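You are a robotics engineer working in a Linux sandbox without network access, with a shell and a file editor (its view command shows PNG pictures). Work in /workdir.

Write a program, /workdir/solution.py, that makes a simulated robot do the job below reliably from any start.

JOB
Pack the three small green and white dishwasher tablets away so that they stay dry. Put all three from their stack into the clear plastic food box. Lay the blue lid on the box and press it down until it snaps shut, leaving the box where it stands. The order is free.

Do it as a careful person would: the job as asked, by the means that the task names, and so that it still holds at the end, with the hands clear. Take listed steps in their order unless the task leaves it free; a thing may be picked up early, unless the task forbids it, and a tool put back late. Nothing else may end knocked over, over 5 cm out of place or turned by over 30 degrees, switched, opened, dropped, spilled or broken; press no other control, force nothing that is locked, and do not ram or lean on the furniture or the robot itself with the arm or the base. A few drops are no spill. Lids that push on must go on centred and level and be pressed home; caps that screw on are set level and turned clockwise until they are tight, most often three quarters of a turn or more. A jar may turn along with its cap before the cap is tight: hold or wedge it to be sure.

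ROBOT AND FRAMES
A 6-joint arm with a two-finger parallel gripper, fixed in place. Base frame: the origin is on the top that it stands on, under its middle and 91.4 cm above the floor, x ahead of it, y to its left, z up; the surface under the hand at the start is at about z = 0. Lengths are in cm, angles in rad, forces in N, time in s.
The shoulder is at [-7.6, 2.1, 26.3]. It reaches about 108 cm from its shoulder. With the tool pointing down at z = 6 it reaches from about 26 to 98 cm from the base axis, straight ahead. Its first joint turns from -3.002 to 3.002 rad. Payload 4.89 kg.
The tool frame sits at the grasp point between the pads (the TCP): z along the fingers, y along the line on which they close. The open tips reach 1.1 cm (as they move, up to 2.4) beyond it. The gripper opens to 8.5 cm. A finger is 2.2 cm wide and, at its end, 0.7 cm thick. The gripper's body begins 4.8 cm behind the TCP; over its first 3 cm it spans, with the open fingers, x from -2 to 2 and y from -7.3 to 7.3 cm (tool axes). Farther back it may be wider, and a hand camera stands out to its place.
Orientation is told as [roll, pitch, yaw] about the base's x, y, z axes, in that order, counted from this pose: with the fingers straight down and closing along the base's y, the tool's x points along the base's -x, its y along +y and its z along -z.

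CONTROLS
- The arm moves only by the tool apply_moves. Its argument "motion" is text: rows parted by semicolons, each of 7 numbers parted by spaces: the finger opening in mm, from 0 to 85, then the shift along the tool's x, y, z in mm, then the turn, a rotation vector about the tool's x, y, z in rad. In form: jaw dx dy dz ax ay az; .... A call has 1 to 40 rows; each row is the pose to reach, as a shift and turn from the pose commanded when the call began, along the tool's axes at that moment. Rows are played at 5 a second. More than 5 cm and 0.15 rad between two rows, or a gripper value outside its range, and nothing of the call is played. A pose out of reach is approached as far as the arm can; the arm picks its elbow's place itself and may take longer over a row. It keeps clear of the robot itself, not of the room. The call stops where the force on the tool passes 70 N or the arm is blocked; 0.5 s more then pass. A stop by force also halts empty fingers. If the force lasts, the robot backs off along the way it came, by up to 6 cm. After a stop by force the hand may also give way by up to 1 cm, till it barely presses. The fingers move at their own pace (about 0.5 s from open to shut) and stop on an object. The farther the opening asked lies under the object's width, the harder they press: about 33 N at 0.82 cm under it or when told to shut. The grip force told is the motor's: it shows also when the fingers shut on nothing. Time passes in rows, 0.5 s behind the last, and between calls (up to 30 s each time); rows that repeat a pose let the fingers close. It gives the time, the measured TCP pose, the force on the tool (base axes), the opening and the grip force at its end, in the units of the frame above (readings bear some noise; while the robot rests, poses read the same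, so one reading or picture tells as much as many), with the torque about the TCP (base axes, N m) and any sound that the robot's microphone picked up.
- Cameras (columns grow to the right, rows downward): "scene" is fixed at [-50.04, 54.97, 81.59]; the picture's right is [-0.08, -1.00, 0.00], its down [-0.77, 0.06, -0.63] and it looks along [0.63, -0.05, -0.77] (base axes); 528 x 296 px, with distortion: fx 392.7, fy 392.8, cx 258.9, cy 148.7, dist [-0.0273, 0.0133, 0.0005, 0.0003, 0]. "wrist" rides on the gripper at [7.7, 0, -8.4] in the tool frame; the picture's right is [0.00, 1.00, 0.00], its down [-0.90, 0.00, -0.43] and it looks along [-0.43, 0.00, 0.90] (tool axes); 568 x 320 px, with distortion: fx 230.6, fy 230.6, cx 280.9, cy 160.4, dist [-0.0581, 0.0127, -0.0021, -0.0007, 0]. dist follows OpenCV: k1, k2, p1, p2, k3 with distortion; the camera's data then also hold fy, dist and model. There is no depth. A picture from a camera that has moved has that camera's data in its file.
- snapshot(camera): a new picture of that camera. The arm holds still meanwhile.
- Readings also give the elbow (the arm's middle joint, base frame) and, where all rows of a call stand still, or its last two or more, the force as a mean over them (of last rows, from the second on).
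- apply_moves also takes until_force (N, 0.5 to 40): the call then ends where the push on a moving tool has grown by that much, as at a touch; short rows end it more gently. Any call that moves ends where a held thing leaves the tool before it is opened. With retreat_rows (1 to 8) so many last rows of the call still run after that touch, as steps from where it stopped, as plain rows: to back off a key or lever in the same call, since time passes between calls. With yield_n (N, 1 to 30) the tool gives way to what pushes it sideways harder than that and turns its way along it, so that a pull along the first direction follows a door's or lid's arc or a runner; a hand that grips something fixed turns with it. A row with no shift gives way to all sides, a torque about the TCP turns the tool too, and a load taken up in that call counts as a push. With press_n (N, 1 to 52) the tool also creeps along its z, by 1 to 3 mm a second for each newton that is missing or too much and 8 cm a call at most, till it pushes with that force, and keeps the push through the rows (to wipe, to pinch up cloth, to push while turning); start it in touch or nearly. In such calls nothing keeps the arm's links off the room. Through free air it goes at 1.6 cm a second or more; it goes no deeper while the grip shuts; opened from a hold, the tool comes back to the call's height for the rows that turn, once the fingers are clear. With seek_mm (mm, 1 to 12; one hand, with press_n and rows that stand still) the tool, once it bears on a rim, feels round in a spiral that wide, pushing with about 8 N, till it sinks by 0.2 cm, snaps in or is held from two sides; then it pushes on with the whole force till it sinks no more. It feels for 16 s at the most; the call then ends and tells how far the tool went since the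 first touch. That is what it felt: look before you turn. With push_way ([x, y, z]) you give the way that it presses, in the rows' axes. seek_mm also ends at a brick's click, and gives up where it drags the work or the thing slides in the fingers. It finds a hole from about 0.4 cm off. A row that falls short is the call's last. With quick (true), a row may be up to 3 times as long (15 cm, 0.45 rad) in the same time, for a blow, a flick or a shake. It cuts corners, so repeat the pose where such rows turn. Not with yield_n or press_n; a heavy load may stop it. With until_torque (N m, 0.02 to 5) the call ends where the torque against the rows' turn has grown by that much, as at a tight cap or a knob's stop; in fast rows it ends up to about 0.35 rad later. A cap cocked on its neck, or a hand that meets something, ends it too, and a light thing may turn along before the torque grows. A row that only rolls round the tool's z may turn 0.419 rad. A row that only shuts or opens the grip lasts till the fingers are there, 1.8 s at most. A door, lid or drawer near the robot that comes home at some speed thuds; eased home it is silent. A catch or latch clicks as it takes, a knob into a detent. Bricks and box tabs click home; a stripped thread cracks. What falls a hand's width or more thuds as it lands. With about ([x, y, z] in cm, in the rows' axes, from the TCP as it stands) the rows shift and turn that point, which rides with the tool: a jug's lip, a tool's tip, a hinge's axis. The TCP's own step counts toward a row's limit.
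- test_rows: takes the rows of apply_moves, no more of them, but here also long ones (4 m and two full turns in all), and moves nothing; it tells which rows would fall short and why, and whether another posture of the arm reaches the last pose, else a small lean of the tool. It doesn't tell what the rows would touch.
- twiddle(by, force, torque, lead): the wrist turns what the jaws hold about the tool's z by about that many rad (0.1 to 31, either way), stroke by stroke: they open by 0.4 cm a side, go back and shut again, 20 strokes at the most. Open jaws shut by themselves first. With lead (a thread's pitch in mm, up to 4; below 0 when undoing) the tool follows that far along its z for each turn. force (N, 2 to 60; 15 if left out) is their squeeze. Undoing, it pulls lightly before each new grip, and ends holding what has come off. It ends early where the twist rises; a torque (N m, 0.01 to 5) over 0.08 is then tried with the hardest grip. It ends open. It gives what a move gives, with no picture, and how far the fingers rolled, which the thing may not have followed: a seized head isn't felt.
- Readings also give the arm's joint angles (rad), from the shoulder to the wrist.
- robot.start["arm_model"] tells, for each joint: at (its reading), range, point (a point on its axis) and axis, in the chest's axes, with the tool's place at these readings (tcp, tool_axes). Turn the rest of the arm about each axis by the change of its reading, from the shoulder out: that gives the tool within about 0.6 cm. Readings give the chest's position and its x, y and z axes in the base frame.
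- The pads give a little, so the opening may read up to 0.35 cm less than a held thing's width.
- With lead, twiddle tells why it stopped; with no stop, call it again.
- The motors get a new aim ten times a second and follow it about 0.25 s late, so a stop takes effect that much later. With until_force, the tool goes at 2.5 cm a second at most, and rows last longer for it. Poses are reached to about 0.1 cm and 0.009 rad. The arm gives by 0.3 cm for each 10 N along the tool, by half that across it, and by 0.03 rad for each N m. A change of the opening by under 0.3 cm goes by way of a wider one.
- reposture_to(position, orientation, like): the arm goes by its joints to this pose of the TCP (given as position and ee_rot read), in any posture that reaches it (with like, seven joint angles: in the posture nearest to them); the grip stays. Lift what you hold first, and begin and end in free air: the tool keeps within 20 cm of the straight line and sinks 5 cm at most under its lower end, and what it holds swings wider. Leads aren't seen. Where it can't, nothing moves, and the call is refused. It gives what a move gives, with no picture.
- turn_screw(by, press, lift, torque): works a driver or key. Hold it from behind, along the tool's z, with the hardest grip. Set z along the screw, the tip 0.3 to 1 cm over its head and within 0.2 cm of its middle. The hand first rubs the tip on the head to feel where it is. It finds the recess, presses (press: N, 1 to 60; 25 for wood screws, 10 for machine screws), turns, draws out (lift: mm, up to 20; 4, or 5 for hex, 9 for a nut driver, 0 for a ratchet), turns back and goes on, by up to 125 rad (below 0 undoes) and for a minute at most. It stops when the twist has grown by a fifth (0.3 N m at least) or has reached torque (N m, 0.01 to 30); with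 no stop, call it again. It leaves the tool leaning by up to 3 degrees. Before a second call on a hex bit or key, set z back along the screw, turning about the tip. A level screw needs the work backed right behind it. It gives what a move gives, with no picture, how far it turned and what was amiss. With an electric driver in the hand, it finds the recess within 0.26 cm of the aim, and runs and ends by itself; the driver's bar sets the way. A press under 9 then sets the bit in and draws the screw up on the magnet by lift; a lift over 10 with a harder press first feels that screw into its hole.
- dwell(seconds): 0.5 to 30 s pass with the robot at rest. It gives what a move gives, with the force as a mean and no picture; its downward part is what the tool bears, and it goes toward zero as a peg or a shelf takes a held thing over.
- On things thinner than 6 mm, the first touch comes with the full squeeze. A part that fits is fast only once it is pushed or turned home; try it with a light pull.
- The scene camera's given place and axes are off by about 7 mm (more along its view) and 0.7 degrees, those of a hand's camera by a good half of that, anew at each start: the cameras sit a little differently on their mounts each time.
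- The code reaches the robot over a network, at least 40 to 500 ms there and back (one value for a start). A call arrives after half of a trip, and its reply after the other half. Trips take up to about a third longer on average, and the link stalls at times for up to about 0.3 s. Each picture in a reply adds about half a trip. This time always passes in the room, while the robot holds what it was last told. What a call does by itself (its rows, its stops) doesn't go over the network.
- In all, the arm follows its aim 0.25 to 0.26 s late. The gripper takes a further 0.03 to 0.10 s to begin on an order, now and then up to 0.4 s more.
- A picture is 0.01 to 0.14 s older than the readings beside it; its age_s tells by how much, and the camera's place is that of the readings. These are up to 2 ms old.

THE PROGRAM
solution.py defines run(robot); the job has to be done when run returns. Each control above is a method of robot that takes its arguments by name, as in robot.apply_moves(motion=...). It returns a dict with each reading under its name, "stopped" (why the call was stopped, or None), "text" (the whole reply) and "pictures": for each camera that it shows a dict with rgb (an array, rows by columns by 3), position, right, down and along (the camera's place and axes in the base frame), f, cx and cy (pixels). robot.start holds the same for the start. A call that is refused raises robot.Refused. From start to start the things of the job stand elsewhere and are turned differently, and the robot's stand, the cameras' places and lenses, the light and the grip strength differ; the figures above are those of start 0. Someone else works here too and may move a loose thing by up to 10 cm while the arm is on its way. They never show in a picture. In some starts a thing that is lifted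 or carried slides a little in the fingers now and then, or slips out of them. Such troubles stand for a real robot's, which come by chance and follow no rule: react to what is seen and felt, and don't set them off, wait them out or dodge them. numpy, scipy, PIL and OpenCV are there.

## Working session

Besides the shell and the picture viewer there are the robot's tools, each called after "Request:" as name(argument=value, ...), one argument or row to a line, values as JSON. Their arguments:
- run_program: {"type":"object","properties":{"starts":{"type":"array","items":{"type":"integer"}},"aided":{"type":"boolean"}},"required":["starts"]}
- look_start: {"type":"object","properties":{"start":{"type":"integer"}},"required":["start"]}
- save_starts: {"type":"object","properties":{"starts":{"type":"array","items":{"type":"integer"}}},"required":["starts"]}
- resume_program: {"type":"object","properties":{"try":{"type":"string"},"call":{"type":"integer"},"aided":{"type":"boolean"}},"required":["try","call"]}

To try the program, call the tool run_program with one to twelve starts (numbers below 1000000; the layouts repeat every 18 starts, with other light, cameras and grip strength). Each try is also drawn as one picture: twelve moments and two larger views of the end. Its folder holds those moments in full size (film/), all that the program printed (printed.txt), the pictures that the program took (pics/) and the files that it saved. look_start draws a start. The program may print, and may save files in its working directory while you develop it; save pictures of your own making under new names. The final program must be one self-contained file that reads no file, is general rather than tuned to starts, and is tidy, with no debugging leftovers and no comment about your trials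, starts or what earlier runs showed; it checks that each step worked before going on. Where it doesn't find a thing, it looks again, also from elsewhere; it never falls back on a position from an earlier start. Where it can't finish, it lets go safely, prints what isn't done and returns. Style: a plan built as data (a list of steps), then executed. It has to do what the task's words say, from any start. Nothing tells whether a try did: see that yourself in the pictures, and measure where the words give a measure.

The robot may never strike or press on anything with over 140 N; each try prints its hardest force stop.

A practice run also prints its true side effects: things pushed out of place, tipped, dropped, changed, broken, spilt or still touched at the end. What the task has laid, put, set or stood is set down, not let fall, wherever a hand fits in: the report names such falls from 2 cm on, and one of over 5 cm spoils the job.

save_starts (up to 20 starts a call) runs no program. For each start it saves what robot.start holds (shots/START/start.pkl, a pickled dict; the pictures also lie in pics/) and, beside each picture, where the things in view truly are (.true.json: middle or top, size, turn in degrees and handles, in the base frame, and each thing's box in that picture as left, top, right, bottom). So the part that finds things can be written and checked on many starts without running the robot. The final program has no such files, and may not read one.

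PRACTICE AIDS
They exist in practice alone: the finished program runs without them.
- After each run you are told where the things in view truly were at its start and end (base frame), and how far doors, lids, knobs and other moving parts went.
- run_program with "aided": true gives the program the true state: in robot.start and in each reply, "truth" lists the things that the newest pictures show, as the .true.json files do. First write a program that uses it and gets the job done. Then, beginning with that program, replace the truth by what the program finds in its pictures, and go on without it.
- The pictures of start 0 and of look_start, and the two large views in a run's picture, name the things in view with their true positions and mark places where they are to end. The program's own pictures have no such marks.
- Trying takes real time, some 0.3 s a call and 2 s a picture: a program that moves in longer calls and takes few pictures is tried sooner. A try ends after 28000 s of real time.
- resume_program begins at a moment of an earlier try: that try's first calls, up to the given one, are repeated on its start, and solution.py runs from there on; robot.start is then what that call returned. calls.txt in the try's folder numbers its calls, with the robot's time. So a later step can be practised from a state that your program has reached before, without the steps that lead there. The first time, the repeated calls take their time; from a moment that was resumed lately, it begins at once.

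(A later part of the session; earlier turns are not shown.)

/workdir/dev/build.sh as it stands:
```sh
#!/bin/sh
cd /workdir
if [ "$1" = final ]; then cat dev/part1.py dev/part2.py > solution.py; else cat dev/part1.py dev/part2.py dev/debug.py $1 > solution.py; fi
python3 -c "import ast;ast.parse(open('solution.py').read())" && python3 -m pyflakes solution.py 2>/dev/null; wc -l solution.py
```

```bash
cd /workdir && cat dev/part2.py
```

```text
# ------------------------------------------------------------------------------------- the arm


class Trouble(Exception):
    """Something is not as it should be. The step in hand may be tried again."""


@dataclass
class Load:
    """What the fingers hold: its pose in the tool's frame, and the pose from which it was taken."""
    name: str
    pose: np.ndarray
    origin: np.ndarray


class Arm:
    """Moves the tool from pose to pose and keeps track of where it is aimed and what it holds."""

    REACH_BY_HEIGHT = ([5, 14, 22, 36], [92.4, 91.6, 90.0, 85.2])
    TRAVEL_HEIGHT = 11.5

    def __init__(self, robot):
        self.robot = robot
        self.reading = robot.start
        self.axis = np.add(robot.start["chest position"], robot.start["arm_model"]["point"][0])[:2]
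        self.aim = self.pose
        self.wrist_range = robot.start["arm_model"]["range"][-1][1]
        self.wrist_offset = self.distance(self.aim) * np.sin(yaw_of(self.outward(self.aim)) - robot.start["joint angles"][0])
        self.opening = min(self.width, 8.5)
        self.load = None
        self.sounds = ""

    @property
    def pose(self):
        pose = shift(*self.reading["position"])
        pose[:3, :3] = Rotation.from_euler("xyz", self.reading["ee_rot"]).as_matrix()
        return pose @ DOWN

    @property
    def width(self):
        return self.reading["gripper_width"]

    def outward(self, pose):
        """The frame on the counter under the pose whose x axis points away from the arm's axis."""
        x, y = pose[:2, 3] - self.axis
        return shift(*pose[:2, 3]) @ turn(z=np.arctan2(y, x))

    def distance(self, pose):
        return norm(pose[:2, 3] - self.axis)

    def bearing(self, pose):
        """The first joint's angle with the tool at this pose."""
        return yaw_of(self.outward(pose)) - np.arcsin(self.wrist_offset / max(self.distance(pose), 20))

    def heading(self, pose):
        """The tool's yaw, counted in such a way that the wrist never has to pass its stop."""
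        return self.bearing(pose) + wrap(yaw_of(pose) - self.bearing(pose))

    def overreach(self, pose):
        return max(0.0, self.distance(pose) - np.interp(pose[2, 3], *self.REACH_BY_HEIGHT))

    def within_reach(self, pose):
        return shift(*-self.overreach(pose) * self.outward(pose)[:3, 0]) @ pose

    def awkwardness(self, pose):
        """Large if the arm can hardly take this pose, otherwise a small measure of the way to it."""
        spare = self.wrist_range - abs(self.heading(pose) - self.bearing(pose)) - tilt_of(pose) ** 2
        way = abs(self.heading(pose) - self.heading(self.aim)) + 0.05 * apart(pose, self.aim)
        return 100 * (spare < 0.015) + (spare < 0.2) + 10 * self.overreach(pose) + 0.1 * way

    def is_near(self, pose, distance, angle):
        off = to_vector(inv(self.aim) @ pose)
        return norm(off[:3]) < distance and norm(off[3:]) < angle

    def path(self, start, goal, step, twist):
        """Poses, at most a step and a twist apart, that take the tool or its load straight to the goal."""
        pivot = shift(*place_of(self.load.pose)) if self.load else np.eye(4)
        ends = [np.r_[place_of(pose @ pivot), self.heading(pose), to_vector(turn(z=-yaw_of(pose)) @ pose @ DOWN)[3:]]
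                for pose in (start, goal)]
        change = ends[1] - ends[0]
        count = int(np.ceil(max(norm(change[:3]) / step, (abs(change[3]) + norm(change[4:])) / twist, 1)))
        return [shift(*v[:3]) @ turn(z=v[3]) @ turn(*v[4:]) @ DOWN @ inv(pivot)
                for v in np.linspace(*ends, count + 1)[1:]]

    def play(self, poses, openings, until_force=None):
        """Runs the rows in one call and tells whether a touch ended it."""
        rows = [np.r_[10 * opening, to_vector(inv(self.aim) @ pose) * [10, 10, 10, 1, 1, 1]]
                for pose, opening in zip(poses, openings)]
        motion = "; ".join(" ".join(f"{value:.5f}" for value in row) for row in rows)
        guard = {"until_force": until_force} if until_force else {}
        self.reading = self.robot.apply_moves(motion=motion, **guard)
        self.aim, self.opening = poses[-1], openings[-1]
        self.sounds += f" {self.reading.get('heard') or ''}"
        stopped = self.reading["stopped"]
        if stopped or not self.is_near(self.pose, 0.35, 0.03):
            self.aim = self.pose
        lost = "left the tool" in (stopped or "")
        if self.load and (lost or self.width < self.opening + 0.3):
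            name, self.load = self.load.name, None
            raise Trouble(f"the {name} is no longer in the fingers")
        if lost:
            return self.move(poses[-1], until_force=until_force)
        if stopped and not until_force:
            raise Trouble(f"the arm was {stopped}")
        return bool(stopped)

    def move(self, *goals, step=3.5, twist=0.13, until_force=None):
        """Goes through the goals in straight lines and tells whether a touch ended the move."""
        poses = [self.aim]
        for goal in goals:
            poses += self.path(poses[-1], goal, step, twist)
        poses = poses[1:] + poses[-1:] * (until_force is None)
        most = 40 if until_force else 22
        for first in range(0, len(poses), most):
            part = poses[first:first + most]
            if not self.is_near(part[0], 4.9, 0.149):
                raise Trouble("the arm cannot follow this way")
            if self.play(part, [self.opening] * len(part), until_force):
                return True
        return False

    def travel(self, goal):
        """Goes to the goal over the top of the things on the counter."""
        if self.is_near(goal, 1.5, 0.2):
            self.move(goal)
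        else:
            low = [pose for pose in (self.aim, goal) if pose[2, 3] < self.TRAVEL_HEIGHT]
            self.move(*[at_height(pose, self.TRAVEL_HEIGHT) for pose in low], goal)

    def rise(self, height):
        if self.aim[2, 3] < height:
            self.move(self.within_reach(at_height(self.aim, height)), step=2)

    def settle(self, tolerance=0.06):
        """Takes up the play in the joints, so that the tool is where it is aimed."""
        goal = self.aim
        for _ in range(3):
            if self.is_near(self.pose, tolerance, 0.006):
                break
            self.aim = goal @ from_vector(0.7 * to_vector(inv(goal) @ self.pose))
            self.play([goal], [self.opening])

    def set_opening(self, opening):
        if opening != self.opening:
            self.play([self.aim] * 3, [opening] * 3)

    def grasp(self, name, thing, width):
        """Closes the fingers firmly on a thing of this pose and width."""
        self.play([self.aim] * 4, [max(0.0, width - 1.2)] * 4)
        if abs(self.width - width) > 0.35:
            found = self.width
            self.set_opening(found + 1.0)
            raise Trouble(f"the fingers closed to {found:.1f} cm, not on the {name}")
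        self.load = Load(name, inv(self.pose) @ thing, thing)

    def release(self):
        """Eases the squeeze and opens just enough to let go."""
        self.load = None
        openings = np.arange(self.width + 0.5, self.opening + 0.3, -0.4)[::-1].tolist()
        openings += openings[-1:] * 2
        self.play([self.aim] * len(openings), openings)


# ------------------------------------------------------------------------------------- the job

SEARCH = [(0, 64, 28), (0, 50, 20), (0, 76, 20), (0.15, 60, 24), (-0.15, 60, 24)]
TIP_OVER_FOOT = 0.5
SLOT_RANGE = 4.3
SLOT_LEAN = 0.2
HOVER_HEIGHT = 10.2


@dataclass
class LidGrip:
    """A way to hold the lid: the tool's poses in the lid's frame, and how far the lid can shift in it."""
    pose: np.ndarray
    entry: np.ndarray
    width: float
    opening: float
    play: tuple
    cost: float


TAB_PINCH = shift(x=-LID_HALF[0] - 0.7, z=tip_reach(LID_TAB_WIDTH) - LID_TABS + 0.4) @ turn(z=np.pi) @ DOWN
RIM_PINCH = shift(y=LID_RIM_WIDTH / 2 - LID_HALF[1], z=tip_reach(LID_RIM_WIDTH) + LID_PANEL + 0.02) @ DOWN
BY_TAB = LidGrip(TAB_PINCH, TAB_PINCH @ shift(x=-0.95), LID_TAB_WIDTH, 5.8, (0.3, 0.01, 2, 0.001, 0.15, 0.002), cost=0)
BY_RIM = [LidGrip(pose, pose @ shift(z=-0.3), LID_RIM_WIDTH, 2.6, LOOSE, cost=5) for pose in both_ways(RIM_PINCH)]


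@dataclass
class Hook:
    """One move of hooking the lid on: a point of the lid goes to a place by the box's rim."""
    point: tuple
    place: tuple
    pitch: float
    roll: float
    step: float = 0.1
    force: float = 1.2

    def lid_pose(self, box):
        return (box @ shift(z=BOX_HEIGHT) @ shift(*self.place) @ turn(x=self.roll) @ turn(y=self.pitch)
                @ inv(shift(*self.point)))


SKIRT_END = (LID_INSIDE_HALF[0], 0, -LID_SKIRT)
SKIRT_SIDE = (0, -LID_INSIDE_HALF[1], -LID_SKIRT)
OVER_THE_END = Hook(SKIRT_END, (8.7, -0.55, 1.8), 0.12, 0.13)
HOOK_ON = [
    Hook(SKIRT_END, (8.7, -0.55, 0.1), 0.12, 0.13, step=0.12),
    Hook(SKIRT_END, (8.0, -0.55, 0.1), 0.12, 0.13, step=0.15, force=3),
    Hook(SKIRT_END, (7.8, -0.55, 0.1), 0.0, 0.13),
    Hook(SKIRT_SIDE, (-0.35, -4.4, -0.5), 0.0, 0.13, step=0.15, force=3),
    Hook(SKIRT_SIDE, (-0.35, -4.2, -0.5), 0.0, 0.0),
]
SEAT = Hook(SKIRT_SIDE, (-0.35, -4.25, -1.3), 0.0, 0.0, step=0.06)


def is_seated(lid):
    return abs(lid[2, 3] - BOX_HEIGHT) < 0.33 and tilt_of(lid) < 0.04


def is_standing(lid):
    return abs(lid[2, 3] - LID_TABS) < 0.45 and tilt_of(lid) < 0.06


class Job:
    """The steps of the job, with what is known about where the things are."""

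    def __init__(self, robot):
        self.robot = robot
        self.arm = Arm(robot)
        self.mount = np.eye(4)
        self.view = self.lid = self.lid_home = self.grip = self.box = self.tablet = None
        self.loose = []
        self.packed = []
        self.unsure = self.had_mishap = False

    # Looking

    def look(self):
        """A picture from the hand, in which the hand and its load are hidden."""
        picture = self.robot.snapshot(camera="wrist")["pictures"]["wrist"]
        hand, load = self.arm.pose, self.arm.load
        hidden = [transform(hand, part) for part in hand_parts(self.arm.width)]
        if load and load.name == "lid":
            self.measure_held_lid(View(picture, self.mount, hidden))
            hidden.append(transform(hand @ load.pose, LID_OUTSIDE))
        elif load:
            hidden.append(Tablet(hand @ load.pose, 1.3 * np.array(self.tablet.size)).corners)
        self.view = View(picture, self.mount, hidden)
        return self.view

    def measure_held_lid(self, view):
        hand, load = self.arm.pose, self.arm.load
        found = fit(lid_edges, view, hand @ load.pose, self.grip.play, (24, 14, 8, 5, 3, 2, 2))
        if found.match < 0.7 or tilt_of(inv(hand) @ found.pose) > 0.45:
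            raise Trouble("the lid sits badly in the fingers")
        load.pose = inv(hand) @ found.pose

    def viewpoints(self, frame, height, ahead):
        """The two poses that have the frame's x axis across the picture, the handier one first."""
        poses = [self.arm.within_reach(side @ DOWN @ shift(x=ahead - CAMERA_OFFSET))
                 for side in both_ways(levelled(frame, height) @ turn(z=np.pi / 2))]
        return sorted(poses, key=self.arm.awkwardness)

    def leads(self):
        """Places that tell in which direction to search, the surest first."""
        yield from (pose for pose in (self.box, self.lid) if pose is not None)
        scene = View(self.robot.snapshot(camera="scene")["pictures"]["scene"])
        yield from lid_leads(scene)
        for _ in range(4):
            view = self.look()
            yield from lid_leads(view) + [tablet.pose for tablet in find_upright_tablets(view)]
            around = self.arm.aim @ turn(z=np.pi / 2)
            self.arm.move(min(around, around @ turn(z=0.7), key=self.arm.awkwardness))

    def lookouts(self, last):
        """Poses from which to search. Each place is viewed from both sides, in case of glare."""
        if last is not None:
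            yield from self.viewpoints(self.arm.outward(last), height=22, ahead=9)
        tried = []
        for lead in self.leads():
            bearing = yaw_of(self.arm.outward(lead))
            if all(abs(wrap(bearing - other)) > 0.25 for other in tried):
                tried.append(bearing)
                for swing, distance, height in SEARCH:
                    frame = shift(*self.arm.axis) @ turn(z=bearing + swing) @ shift(x=distance)
                    yield from self.viewpoints(frame, height, ahead=0.3 * height + 1.5)
            if self.lid is not None:
                return

    def locate(self, name, last, find, close_view):
        """Finds a thing, and returns once it has been seen from the close view that belongs to it."""
        direct = [] if last is None or self.unsure else [close_view(last)]
        for viewpoint in chain(direct, self.lookouts(last)):
            for _ in range(4):
                self.arm.travel(self.arm.within_reach(viewpoint))
                found = find(self.look())
                if found is None:
                    break
                viewpoint = close_view(found)
                if self.arm.is_near(self.arm.within_reach(viewpoint), 1.5, 0.2):
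                    self.unsure = False
                    return found
        raise Trouble(f"the {name} was not found")

    def see_lid(self, view):
        lid = find_lid(view)
        if lid is not None and is_standing(lid):
            lid = fit(lid_edges, view, levelled(lid, LID_TABS), STANDING, (5, 3, 2)).pose
        if lid is not None:
            self.lid = lid
        return lid

    def see_box(self, view):
        box = None if self.box is None else refit_box(view, self.box)
        if box is None:
            box = find_box(view)
        if box is not None:
            self.box = box if self.box is None else facing_like(box, self.box)
            return self.box
        return None

    def is_in_box(self, tablet):
        return gap_to(place_of(tablet.pose), self.box, *BOX_HALF) < -1.2

    def see_tablet(self, view):
        """The pose of the tablet to take next: the top one of those nearest to the last one seen."""
        self.see_box(view)
        upright = find_upright_tablets(view)
        toppled = find_toppled_tablets(view, upright) if self.had_mishap else []
        self.loose = [tablet for tablet in upright + toppled
                      if not self.is_in_box(tablet) and apart(tablet.pose, self.box) < 45]
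        if not self.loose:
            return None
        near = self.box if self.tablet is None else self.tablet.pose
        self.tablet = min(self.loose, key=lambda tablet: apart(tablet.pose, near) - 3 * tablet.foot)
        return self.tablet.pose

    def check_box(self):
        """Looks into the box and notes the tablets in it, in the box's frame."""
        before, doubtful = self.box, self.unsure
        self.locate("box", before, self.see_box, lambda box: self.viewpoints(box, height=12.5, ahead=3.2)[0])
        doubtful |= before is not None and apart(before, self.box) > 1
        seen = find_upright_tablets(self.view)
        if self.had_mishap:
            seen += find_toppled_tablets(self.view, seen)
        inside = [Tablet(inv(self.box) @ tablet.pose, tablet.size) for tablet in seen if self.is_in_box(tablet)]
        if doubtful or len(inside) >= len(self.packed):
            self.packed = inside
        outside = [tablet for tablet in seen if not self.is_in_box(tablet)]
        if self.tablet is None and outside:
            self.tablet = min(outside, key=lambda tablet: apart(tablet.pose, self.box))

    def line_up_camera(self):
        """Measures how the hand's camera sits on its mount, by viewing the lid from two sides."""
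        def high_view(lid):
            return self.viewpoints(self.arm.outward(lid) @ shift(x=-7), height=22, ahead=8)[0]
        lid = self.locate("lid", self.lid, self.see_lid, high_view)
        views = [self.view]
        for pose in self.viewpoints(self.arm.outward(lid), height=self.arm.TRAVEL_HEIGHT, ahead=5):
            self.arm.travel(pose)
            views.append(self.look())
        self.arm.travel(high_view(lid))
        views.append(self.look())
        mount, lid, misfit = calibrate(views, levelled(lid, LID_TABS))
        if misfit > 0.7:
            raise Trouble("the pictures of the lid do not agree")
        self.mount, self.lid, self.lid_home = mount, lid, lid

    # The tablets

    def tablet_grip(self):
        """The grip on the chosen tablet that keeps best clear of its neighbours, and its width."""
        tablet = self.tablet
        obstacles = [(self.box, *BOX_HALF, BOX_HEIGHT), (self.lid, *LID_HALF, self.lid[2, 3] + 0.8)]
        obstacles += [(other.pose, other.size[0] / 2, other.size[1] / 2, other.foot + other.size[2])
                      for other in self.loose if other is not tablet]
        options = []
        for quarter, lean in product(range(4), (0, 0.25, -0.25, 0.5, -0.5)):
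            width = tablet.size[1 - quarter % 2]
            tips = at_height(tablet.pose, tablet.foot + TIP_OVER_FOOT + 1.1 * abs(np.sin(lean)))
            grip = tips @ turn(z=quarter * np.pi / 2) @ DOWN @ turn(y=lean) @ shift(z=-tip_reach(width))
            gap = room(transform(grip, hand_points(width + 1.6)), obstacles)
            cost = 10 * max(0.0, 0.6 - gap) + 2 * (quarter % 2) + 4 * abs(lean) + self.arm.awkwardness(grip)
            options.append((cost, grip, width))
        return min(options, key=lambda option: option[0])[1:]

    @staticmethod
    def backed_off(grip, height):
        """The pose on the grip's line of approach at this height."""
        return grip @ shift(z=(height - grip[2, 3]) / grip[2, 2])

    def pick_up_tablet(self):
        def hover(_):
            return self.backed_off(self.tablet_grip()[0], max(HOVER_HEIGHT, self.tablet.pose[2, 3] + 6))
        self.arm.set_opening(TABLET_SIZE[1] + 1.6)
        self.locate("next tablet", self.tablet and self.tablet.pose, self.see_tablet, hover)
        self.tablet.rest_on_pile()
        grip, width = self.tablet_grip()
        above = hover(self.tablet.pose)
        self.arm.set_opening(width + 1.6)
        self.arm.move(above)
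        self.arm.settle(0.12)
        if self.arm.move(grip, step=0.4, until_force=3):
            self.arm.move(above, step=2)
            raise Trouble("the hand met something on its way to the tablet")
        self.arm.settle(0.15)
        self.arm.grasp("tablet", self.tablet.pose, width)
        self.arm.move(self.backed_off(grip, self.arm.TRAVEL_HEIGHT), step=2)

    def free_slot(self):
        """The place along the box that leaves the fingers most room; the ends are filled first."""
        half = self.arm.width / 2 + 1.0
        outline = np.vstack([np.linspace((x, -1.8, 0), (x, 1.8, 0), 7) for x in np.linspace(-half, half, 9)])
        obstacles = [(tablet.pose, tablet.size[0] / 2, tablet.size[1] / 2, BOX_HEIGHT) for tablet in self.packed]
        farthest = SLOT_RANGE - max(0.0, self.arm.width - TABLET_SIZE[1]) / 2
        return max(np.linspace(-farthest, farthest, 41),
                   key=lambda x: min(room(outline + [x, 0, 0], obstacles), 1.5) + 0.01 * abs(x))

    def slot_pose(self, box):
        """The tool's pose for setting the tablet down. At the ends it leans, to keep the knuckles off the rim."""
        slot = self.free_slot()
        frame = box @ shift(x=slot, z=BOX_FLOOR + TIP_OVER_FOOT) @ turn(y=-SLOT_LEAN * slot / SLOT_RANGE)
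        return min((side @ DOWN @ shift(z=-tip_reach(self.arm.width))
                    for side in both_ways(frame @ turn(z=np.pi / 2))), key=self.arm.awkwardness)

    def put_in_box(self):
        def over_slot(box):
            return self.backed_off(self.slot_pose(box), self.arm.TRAVEL_HEIGHT)
        self.locate("box", self.box, self.see_box, over_slot)
        down, above = self.slot_pose(self.box), over_slot(self.box)
        self.arm.move(above)
        self.arm.settle(0.12)
        touched = (self.arm.move(down @ shift(z=-1.3), step=0.4, until_force=3)
                   or self.arm.move(down @ shift(z=0.5), step=0.08, until_force=1.5))
        if not touched or self.arm.pose[2, 3] > down[2, 3] + TABLET_SIZE[1] + 0.4:
            self.arm.move(above, step=2)
            raise Trouble("the tablet did not come down on the floor of the box")
        self.packed.append(Tablet(inv(self.box) @ self.let_go(), self.tablet.size))

    def pack_tablet(self, count):
        if self.unsure:
            self.check_box()
        if len(self.packed) < count:
            self.pick_up_tablet()
            self.put_in_box()
            self.check_box()
        if len(self.packed) < count:
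            raise Trouble("the tablet is not in the box")

    # The lid

    def check_lid(self):
        """Finds the lid from right over its middle."""
        def over(lid):
            return self.viewpoints(lid, height=max(15.0, lid[2, 3] + 10), ahead=6)[0]
        return self.locate("lid", self.lid, self.see_lid, over)

    def lid_grip(self, lid):
        """The best way to take the lid at this pose: its cost, the grip and the lid's frame for it."""
        options = []
        for grip, frame in product([BY_TAB, *BY_RIM], both_ways(lid)):
            hand = transform(frame @ grip.entry, hand_points(grip.opening))
            gap = min(room(hand, [(self.box, *BOX_HALF, BOX_HEIGHT - 0.3)]), hand[:, 2].min() + 0.4)
            strain = self.arm.awkwardness(at_height(frame @ grip.entry, self.arm.TRAVEL_HEIGHT))
            options.append((grip.cost + 20 * max(0.0, 0.6 - gap) + strain, grip, frame))
        return min(options, key=lambda option: option[0])

    def pick_up_lid(self):
        lid = self.check_lid()
        if tilt_of(lid) > 1.1 or lid[2, 3] < LID_TABS - 0.45:
            raise Trouble("the lid lies on its edge or upside down")
        _, grip, frame = self.lid_grip(lid)
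        above = self.backed_off(frame @ grip.entry, max(HOVER_HEIGHT, transform(frame, LID_BODY)[:, 2].max() + 5))
        self.arm.set_opening(grip.opening)
        self.arm.travel(above)
        if self.arm.move(frame @ grip.entry, step=0.4, until_force=3):
            self.arm.move(above, step=2)
            raise Trouble("the hand met something on its way to the lid")
        self.arm.settle()
        if grip is BY_TAB:
            self.ease_onto_tab(frame @ grip.pose)
        else:
            self.arm.move(frame @ grip.pose)
            self.arm.settle()
        self.arm.grasp("lid", self.arm.pose @ inv(grip.pose) if grip is BY_TAB else frame, grip.width)
        self.grip = grip

    def ease_onto_tab(self, pinch):
        """The tab is thin, so the fingers nudge the lid and stay against it while they close slowly."""
        self.arm.move(pinch @ shift(x=0.15), step=0.12)
        openings = BY_TAB.opening - 0.35 * np.array([0, 1, 1, 2, 2, 3, 3])
        self.arm.play([self.arm.aim @ shift(x=0.04 * k) for k in range(len(openings))], openings)

    def carry_lid(self, place, watchful=True):
        """Lifts the lid no higher than the way requires, checks the grip and brings it just over this pose."""
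        arm, load = self.arm, self.arm.load

        def raised(lid, headroom):
            return shift(z=max(1.0, headroom - transform(lid, LID_BODY)[:, 2].min())) @ lid

        def is_free(pose):
            body = np.vstack([transform(pose @ load.pose, LID_BODY), transform(pose, hand_points(arm.width))])
            return room(body, [(self.box, *BOX_HALF, BOX_HEIGHT)]) > 0
        low = [raised(lid, 1.0) @ inv(load.pose) for lid in (arm.aim @ load.pose, place)]
        headroom = 1.0 if is_standing(place) and all(map(is_free, arm.path(*low, 2, 0.2))) else BOX_HEIGHT + 2.5
        arm.move(raised(arm.aim @ load.pose, headroom) @ inv(load.pose), step=1)
        if watchful:
            self.look()
        arm.move(raised(place, headroom) @ inv(load.pose), step=2.5)

    def clear_place(self):
        """A place for the held lid, by its first one, from which it can be taken by a tab."""
        def cost(place):
            return (self.lid_grip(place)[0] + self.arm.awkwardness(place @ inv(self.arm.load.pose))
                    + 0.1 * apart(place, self.lid_home))
        return min((side for out, angle in product((0, 3, 6), (-0.3, 0.3)) for side in
                    both_ways(self.arm.outward(self.lid_home) @ shift(x=out, z=LID_TABS) @ turn(z=angle))), key=cost)

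    def hook_lid_on(self):
        load = self.arm.load

        def tool_pose(hook, box):
            return hook.lid_pose(box) @ inv(load.pose)

        def follow(hook):
            goal = tool_pose(hook, box)
            touched = self.arm.move(goal, step=hook.step, twist=0.011, until_force=hook.force)
            return touched, self.arm.pose[2, 3] - goal[2, 3]
        box = min(both_ways(self.box), key=lambda side: self.arm.awkwardness(tool_pose(SEAT, side)))
        self.carry_lid(OVER_THE_END.lid_pose(box))
        self.look()
        self.arm.move(tool_pose(OVER_THE_END, box), step=1, twist=0.05)
        self.arm.settle()
        self.arm.sounds = ""
        hooked = all(follow(hook)[1] < 0.6 for hook in HOOK_ON) and follow(SEAT)[0]
        self.look()
        lid = self.arm.pose @ load.pose
        if not ("snap" in self.arm.sounds or hooked and lid[2, 3] < BOX_HEIGHT + 0.7):
            raise Trouble("the lid did not come down over the box's rim")
        self.lid = self.let_go()
        if not is_seated(self.check_lid()):
            raise Trouble("the lid does not sit level on the box")

    def lay_lid(self):
        """A lid that cannot be taken from the counter by a tab is first stood where it can."""
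        if self.unsure and is_seated(self.check_lid()):
            return
        if not (is_standing(self.lid) and self.lid_grip(self.lid)[1] is BY_TAB):
            self.pick_up_lid()
            self.put_back()
        self.check_box()
        self.pick_up_lid()
        self.hook_lid_on()

    def press_lid(self):
        if self.unsure:
            self.lay_lid()
        self.arm.set_opening(0.0)
        for along, force in ((0, 20), (0, 35), (5, 30), (-5, 30)):
            tips = levelled(self.lid, BOX_HEIGHT + LID_PANEL) @ shift(x=along)
            touch = min((side @ DOWN @ shift(z=-tip_reach(0)) for side in both_ways(tips @ turn(z=np.pi / 2))),
                        key=self.arm.awkwardness)
            self.arm.move(shift(z=1.5) @ touch, shift(z=0.6) @ touch, step=2)
            self.arm.move(shift(z=-1.8) @ touch, step=0.07, until_force=force)
            self.arm.move(shift(z=1.5) @ touch, step=1)
            if "snap" in self.arm.sounds:
                break
        if "snap" not in self.arm.sounds:
            raise Trouble("no snap was heard")
        if not is_seated(self.check_lid()):
            raise Trouble("the lid does not sit level on the box")

    # Letting go

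    def let_go(self):
        """Opens the fingers, backs away and gives the pose at which the load was left."""
        place = self.arm.pose @ self.arm.load.pose
        by_tab = self.arm.load.name == "lid" and self.grip is BY_TAB
        self.arm.release()
        free = self.arm.aim @ shift(x=-0.4 * by_tab)
        self.arm.move(free, self.backed_off(free, self.arm.TRAVEL_HEIGHT + 1), step=1.5)
        return place

    def put_back(self):
        """Sets the load down: a tablet where it was taken from, the lid on a clear place."""
        load = self.arm.load
        place = self.clear_place() if load.name == "lid" else load.origin
        down = place @ inv(load.pose)
        if load.name == "lid":
            self.carry_lid(place, watchful=False)
            self.lid = place
        else:
            self.arm.travel(at_height(down, self.arm.TRAVEL_HEIGHT))
        if not self.arm.move(shift(z=0.8) @ down, step=0.4, until_force=2):
            self.arm.move(shift(z=-0.3) @ down, step=0.1, until_force=1.5)
        self.let_go()

    def recover(self):
        """After a mishap the load is set down, and the hand looks afresh from high up."""
        self.unsure = self.had_mishap = True
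        if self.arm.load:
            self.put_back()
        self.arm.rise(20)

    def withdraw(self):
        if self.arm.load:
            self.put_back()
        self.arm.rise(25)


# ------------------------------------------------------------------------------------ the plan


@dataclass
class Step:
    goal: str
    act: Callable
    tries: int


def make_plan(job):
    return [
        Step("find the lid and line up the hand's camera on it", job.line_up_camera, 4),
        Step("find the box", job.check_box, 3),
        *[Step(f"put tablet {count} of {TABLETS} into the box", partial(job.pack_tablet, count), 6)
          for count in range(1, TABLETS + 1)],
        Step("lay the lid on the box", job.lay_lid, 10),
        Step("press the lid until it snaps shut", job.press_lid, 4),
    ]


def carry_out(step, job):
    for attempt in range(step.tries):
        try:
            if attempt:
                job.recover()
            step.act()
        except (Trouble, job.robot.Refused) as trouble:
            print(f"While trying to {step.goal}: {trouble}.")
        else:
            return True
    return False


def run(robot):
    job = Job(robot)
    plan = make_plan(job)
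    while plan and carry_out(plan[0], job):
        plan.pop(0)
    last = Step("let go and move the hand clear", job.withdraw, 3)
    if not carry_out(last, job):
        plan.append(last)
    print("Not done: " + "; ".join(step.goal for step in plan) if plan else "The tablets are packed and the lid is shut.")
```

```bash
cd /workdir && cat dev/debug.py dev/sm.py dev/tr.sh dev/ed.py dev/x5.py; ls runs | tail -8; dev/tr.sh 028_start1 225 262
```

```text
# ---- development only
import pickle, sys
_LOG = []
def _f(p): return None if p is None else '(%.2f %.2f %.2f y%.1f t%.1f)' % (*p[:3, 3], np.degrees(wrap(yaw_of(p), np.pi)), np.degrees(tilt_of(p)))
def _tr(r): return ' | '.join('%s %s %s t%s' % (t['name'][:4], t['centre'], t.get('yaw'), t.get('tilt')) for t in r.get('truth') or [] if 'centre' in t and t['name'] in ('lid', 'food box', 'dishwasher tablet') and t.get('yaw') is not None)
_out = []
def _p(*a): _out.append(' '.join(str(x) for x in a))
class _Robot:
    def __init__(s, robot): s.r = robot; s.start = robot.start; s.Refused = robot.Refused; s.n = 0; s.pics = 0
    def apply_moves(s, **k):
        r = s.r.apply_moves(**k); s.n += 1; s.last = r
        fr = sys._getframe(1); names = []
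        while fr and len(names) < 5: names += [fr.f_code.co_name] * (fr.f_code.co_name != '_dropping'); fr = fr.f_back
        extra = [x for x in r if 'reach' in x or x == 'heard']
        _p(s.n, 't%.0f' % r['t'], '<'.join(names[1:4]), k['motion'].count(';') + 1, 'rows', k.get('until_force', ''), r['position'], r['ee_rot'], r['wrist_force'], r['gripper_width'], r['gripper_force'], (r['stopped'] or '')[:60], [(x, r[x]) for x in extra] or '')
        return r
    def snapshot(s, **k):
        r = s.r.snapshot(**k); s.n += 1
        job = _JOB[0]
        _LOG.append(dict(n=s.n, cam=k['camera'], pic=r['pictures'][k['camera']], pose=job.arm.pose, jaw=job.arm.width, mount=job.mount, truth=r.get('truth'), load=job.arm.load and (job.arm.load.name, job.arm.load.pose.copy())))
        _p(s.n, 'PIC', len(_LOG) - 1, k['camera'], _tr(r))
        return r
_JOB = []
def _wrap(name, show):
    inner = getattr(Job, name)
    def outer(self, *a):
        r = inner(self, *a); _p('    ', name, show(self, r)); return r
    setattr(Job, name, outer)
_wrap('see_lid', lambda j, r: _f(r))
_wrap('see_box', lambda j, r: _f(r))
_wrap('see_tablet', lambda j, r: [_f(t.pose) + str(t.size) for t in j.loose])
_wrap('check_box', lambda j, r: [_f(t.pose) for t in j.packed])
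_wrap('free_slot', lambda j, r: r)
_wrap('measure_held_lid', lambda j, r: (np.round(to_vector(DOWN @ j.arm.load.pose), 3).tolist(), _f(j.arm.pose @ j.arm.load.pose)))
_wrap('line_up_camera', lambda j, r: np.round(to_vector(j.mount) * [1, 1, 1, 57, 57, 57], 2))
_init = Job.__init__
def _new_init(self, robot): _init(self, robot); _JOB[:] = [self]
Job.__init__ = _new_init
_run = run
_print = print
def print(*a): _p('!!', *a); _print(*a)
def run(robot):
    _LOG.clear(); _out.clear()
    try: _run(_Robot(robot))
    finally:
        pickle.dump(_LOG, open('log.pkl', 'wb')); open('trace.txt', 'w').write('\n'.join(_out) + '\n')
import sys,re,glob,pickle,os
# summary of runs: troubles, snap, final truth
for d in sorted(sum((glob.glob('/workdir/runs/%s_start*'%a) for a in sys.argv[1:]),[]),key=lambda d:(d.split('/')[-1][:3],int(d.split('start')[-1]))):
    t=open(d+'/trace.txt').read() if os.path.exists(d+'/trace.txt') else ''
    calls=re.findall(r'^(\d+) t(\d+)',t,re.M)
    held=re.findall(r'measure_held_lid \(\[([^\]]*)\]',t)
    h=['z%.1f p%.2f'%(float(x.split(',')[2]),max(abs(float(x.split(',')[3])),abs(float(x.split(',')[4])))*2/3.14) for x in held]
    print(d.split('/')[-1],calls[-1] if calls else '','oor',t.count('out of reach'),'snap',t.count("'snap'"),'thud',t.count('thud'),h)
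    n=0
    for line in t.split('\n'):
        m=re.match(r'(\d+) ',line)
        if m: n=m.group(1)
        if line.startswith('!!') and 'are packed' not in line: print('    ',n,line[3:].replace('While trying to ','')[:150])
#!/bin/sh
# tr.sh run from to : compact trace
awk -v a=$2 -v b=$3 '{ if ($1 ~ /^[0-9]+$/) n=$1; if (n>=a && n<=b) print }' /workdir/runs/$1/trace.txt | sed 's/stopped in row/STOP/; s/: the force on the tool changed by as m.*uch//; s/<carry_out//; s/, / /g; s/rows/r/' | cut -c1-${4:-200}
class Ed:
    def __init__(s,p): s.p='/workdir/dev/'+p; s.s=open(s.p).read()
    def rep(s,a,b):
        assert s.s.count(a)==1,(s.s.count(a),a)
        s.s=s.s.replace(a,b); return s
    def between(s,a,b,new):
        i=s.s.index(a); j=s.s.index(b,i); s.s=s.s[:i]+new+s.s[j:]; return s
    def save(s): open(s.p,'w').write(s.s)


# practice only: open the fingers in mid-carry to rehearse recoveries
import random
_play = Arm.play
_DROP = {'left': DROPS}
def _dropping(self, poses, openings, until_force=None, **k2):
    job = _JOB[0]
    if self.load and self.load.name == WHAT and _DROP['left'] and until_force is None and job.box is not None:
        rng = _DROP.setdefault('rng', random.Random(int(abs(self.robot.start['position'][1]) * 1000 + self.robot.start['pictures']['wrist']['f'] * 100) + SEED))
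        want = _DROP.setdefault('want', rng.uniform(*RANGE))
        d = [apart(p @ self.load.pose, job.box) for p in poses]
        k = next((i for i, x in enumerate(d) if x < want and poses[i][2, 3] > 8 and tilt_of(poses[i]) < 0.25), None)
        if k is not None and len(poses) > 2 and max(d) - min(d) > 1:
            _DROP['left'] -= 1; del _DROP['want']
            _p('!! DROP at %.1f from the box' % d[k])
            poses = poses[:k + 1] + [poses[k]] * 3
            self.reading = self.robot.apply_moves(motion="; ".join(" ".join(f"{v:.5f}" for v in np.r_[10 * (o if i < k else self.width + 0.8), to_vector(inv(self.aim) @ p) * [10, 10, 10, 1, 1, 1]]) for i, (p, o) in enumerate(zip(poses, [self.opening] * 99))))
            self.aim = poses[-1]; self.opening = self.width
            name, self.load = self.load.name, None
            raise Trouble(f"the {name} is no longer in the fingers")
    return _play(self, poses, openings, until_force, **k2)
Arm.play = _dropping
027_start0
027_start1
027_start5
027_start6
028_start0
028_start1
028_start5
028_start6
225 t496 move<travel<locate 10 r  [3.17 58.58 12.38] [0.005 0.002 0.339] [0.5 -0.9 -0.8] 3.76 0.0  
226 PIC 58 wrist dish [-1.1 57.0 1.2] -70.0 t180 | dish [0.6 52.6 1.2] -160.0 t0 | dish [-2.6 61.4 1.2] -160.0 t0 | food [-0.9 57.0 3.0] -70.0 t0 | lid [3.9 88.2 1.8] -72.0 t0
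     see_box (-1.01 57.08 -0.00 y-70.3 t0.0)
     check_box ['(4.63 0.05 1.24 y89.8 t0.0)' '(-4.69 0.05 1.16 y89.8 t0.0)' '(-0.03 0.28 1.38 y0.1 t0.0)']
227 t500 move<travel<locate 10 r  [5.44 88.71 14.97] [-0.002 -0.004 0.312] [-0.3 0.2 -0.7] 3.76 0.0  
228 PIC 59 wrist dish [-1.1 57.0 1.2] -70.0 t180 | dish [0.6 52.6 1.2] -160.0 t0 | dish [-2.6 61.4 1.2] -160.0 t0 | food [-0.9 57.0 3.0] -70.0 t0 | lid [3.9 88.2 1.8] -72.0 t0
     see_lid (3.82 88.22 1.90 y-71.9 t0.0)
229 t503 set_opening<pick_up_lid<lay_lid 3 r  [5.43 88.69 14.96] [-0.002 -0.004 0.312] [-0.4 0.0 0.0] 5.75 0.0  
230 t507 move<travel<pick_up_lid 15 r  [6.91 78.54 10.18] [-0.002 0.0 -1.253] [0.2 -1.1 -0.1] 5.75 0.0  
231 t512 move<pick_up_lid<lay_lid 20 r 3 [6.96 78.63 2.53] [-0.002 0.0 -1.253] [-0.7 0.2 -0.2] 5.75 0.2  
232 t513 settle<pick_up_lid<lay_lid 1 r  [6.96 78.52 2.45] [-0.002 0.0 -1.253] [0.5 0.2 -0.9] 5.75 0.1  
233 t514 settle<pick_up_lid<lay_lid 1 r  [6.96 78.53 2.45] [-0.002 0.0 -1.253] [-0.3 -0.3 1.0] 5.75 0.0  
234 t517 move<ease_onto_tab<pick_up_lid 11 r  [6.64 79.59 2.43] [-0.002 0.0 -1.253] [-0.6 -0.6 -0.8] 5.75 0.0  
235 t520 ease_onto_tab<pick_up_lid<lay_lid 7 r  [6.57 79.81 2.44] [0.003 -0.002 -1.26] [0.2 -0.3 -0.4] 5.01 5.9  
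236 t521 grasp<pick_up_lid<lay_lid 4 r  [6.57 79.81 2.45] [0.005 -0.002 -1.26] [0.5 -0.5 -0.7] 5.01 28.2  
237 t524 move<carry_lid<hook_lid_on 10 r  [6.51 79.83 11.12] [0.003 -0.002 -1.26] [0.1 -0.7 -0.3] 5.01 28.3  
238 PIC 60 wrist dish [-1.1 57.0 1.2] -70.0 t180 | dish [0.6 52.6 1.2] -160.0 t0 | dish [-2.6 61.4 1.2] -160.0 t0 | food [-0.9 57.0 3.0] -70.0 t0 | lid [3.8 88.4 10.5] -72.0 t0
     measure_held_lid ([-9.096 -0.053 -0.525 0.004 0.005 3.138] '(3.68 88.47 10.58 y-72.4 t0.0)')
239 t529 move<carry_lid<hook_lid_on 14 r  [2.77 49.61 13.45] [-0.125 -0.122 -1.211] [0.7 -0.2 -0.5] 5.01 27.6  
240 PIC 61 wrist dish [-1.1 57.0 1.2] -70.0 t180 | dish [0.6 52.6 1.2] -160.0 t0 | dish [-2.6 61.4 1.2] -160.0 t0 | food [-0.9 57.0 3.0] -70.0 t0 | lid [-0.5 57.8 11.1] -69.0 t13
     measure_held_lid ([-9.162 -0.046 -1.158 -0.111 0.005 3.137] '(-0.56 57.92 11.20 y-70.5 t13.2)')
241 t531 move<hook_lid_on<lay_lid 3 r  [2.75 49.47 11.35] [-0.124 -0.049 -1.22] [-0.2 1.2 -0.6] 5.01 27.6  
242 t532 settle<hook_lid_on<lay_lid 1 r  [2.75 49.47 11.33] [-0.124 -0.049 -1.22] [1.0 0.6 -1.1] 5.01 28.0  
243 t533 settle<hook_lid_on<lay_lid 1 r  [2.87 49.55 11.28] [-0.124 -0.049 -1.22] [1.1 -0.6 -0.5] 5.01 27.6  
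244 t534 settle<hook_lid_on<lay_lid 1 r  [2.88 49.54 11.27] [-0.131 -0.045 -1.211] [0.0 0.3 -0.4] 5.01 27.8  
245 t538 move<follow<<genexpr> 15 r 1.2 [2.88 49.51 9.61] [-0.131 -0.043 -1.211] [-1.4 0.3 -0.4] 5.01 27.7  
246 t540 move<follow<<genexpr> 5 r 3 [3.11 48.93 9.57] [-0.131 -0.045 -1.211] [-0.8 -0.1 -0.4] 5.01 27.7  
247 t544 move<follow<<genexpr> 11 r 1.2 [3.04 48.34 7.69] [-0.134 0.068 -1.229] [0.7 -0.3 -0.3] 5.01 27.3 STOP 11  
248 t545 move<follow<<genexpr> 5 r 3 [2.34 48.08 7.56] [-0.126 0.066 -1.229] [0.4 0.6 1.6] 5.01 27.5  
249 t549 move<follow<<genexpr> 12 r 1.2 [1.86 48.04 6.93] [0.003 0.073 -1.221] [0.2 0.0 -1.2] 5.01 27.0  
250 t551 move<follow<hook_lid_on 14 r 1.2 [1.89 47.93 6.62] [0.003 0.073 -1.221] [0.6 -0.5 0.0] 5.01 27.1 STOP 8 a 
251 PIC 62 wrist dish [-1.4 56.5 1.2] -70.0 t180 | dish [0.3 52.1 1.2] -160.0 t0 | dish [-2.9 60.9 1.2] -160.0 t0 | food [-1.2 56.6 3.0] -70.0 t0 | lid [-1.2 56.5 6.1] -70.0 t0
     measure_held_lid ([-9.165 -0.042 -1.151 -0.108 0.005 3.136] '(-1.31 56.58 6.14 y-70.2 t0.2)')
252 t554 release<let_go<hook_lid_on 6 r  [1.89 47.94 6.61] [0.009 0.07 -1.222] [-0.1 0.7 -0.5] 5.53 0.1  
253 t556 move<let_go<hook_lid_on 6 r  [2.12 47.18 12.46] [0.009 0.07 -1.222] [-0.1 -0.7 -0.4] 5.53 0.1  
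254 t560 move<travel<locate 14 r  [0.22 57.29 16.1] [-0.002 -0.002 0.348] [0.7 0.0 -0.7] 5.53 0.1  
255 PIC 63 wrist dish [-1.4 56.5 1.2] -70.0 t180 | dish [0.3 52.1 1.2] -160.0 t0 | dish [-2.9 60.9 1.2] -160.0 t0 | food [-1.2 56.6 3.0] -70.0 t0 | lid [-1.2 56.5 6.1] -70.0 t0
     see_lid (-1.33 56.54 6.10 y-70.2 t0.0)
256 t563 set_opening<press_lid 3 r  [0.22 57.29 16.1] [-0.002 -0.002 0.346] [-0.8 0.3 -0.8] 0.0 23.8  
257 t565 move<press_lid 5 r  [-1.31 56.57 9.47] [-0.002 -0.002 0.346] [0.3 0.2 -0.8] 0.0 23.6  
258 t570 move<press_lid 35 r 20 [-1.3 56.63 8.77] [-0.002 -0.002 0.346] [0.0 -0.6 2.4] 0.0 20.1 STOP 23  [('heard' 'snap')]
259 t572 move<press_lid 3 r  [-1.33 56.42 10.33] [-0.002 -0.002 0.346] [0.2 -0.1 -0.8] 0.0 23.6  
260 t573 move<travel<locate 4 r  [0.25 57.13 16.11] [-0.002 -0.002 0.346] [0.7 -0.3 0.1] 0.0 23.6  
261 PIC 64 wrist dish [-1.4 56.5 1.2] -70.0 t180 | dish [0.3 52.2 1.2] -160.0 t0 | dish [-2.9 61.0 1.2] -160.0 t0 | food [-1.2 56.6 3.0] -70.0 t0 | lid [-1.2 56.6 5.9] -70.0 t0
     see_lid (-1.35 56.59 5.97 y-70.2 t0.0)
262 t576 move<rise<withdraw 6 r  [0.22 57.05 25.01] [-0.002 -0.002 0.346] [0.8 -0.4 0.2] 0.0 24.1  
!! The tablets are packed and the lid is shut.
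```

```bash
cd /workdir && dev/build.sh final
```

```text
1186 solution.py
```

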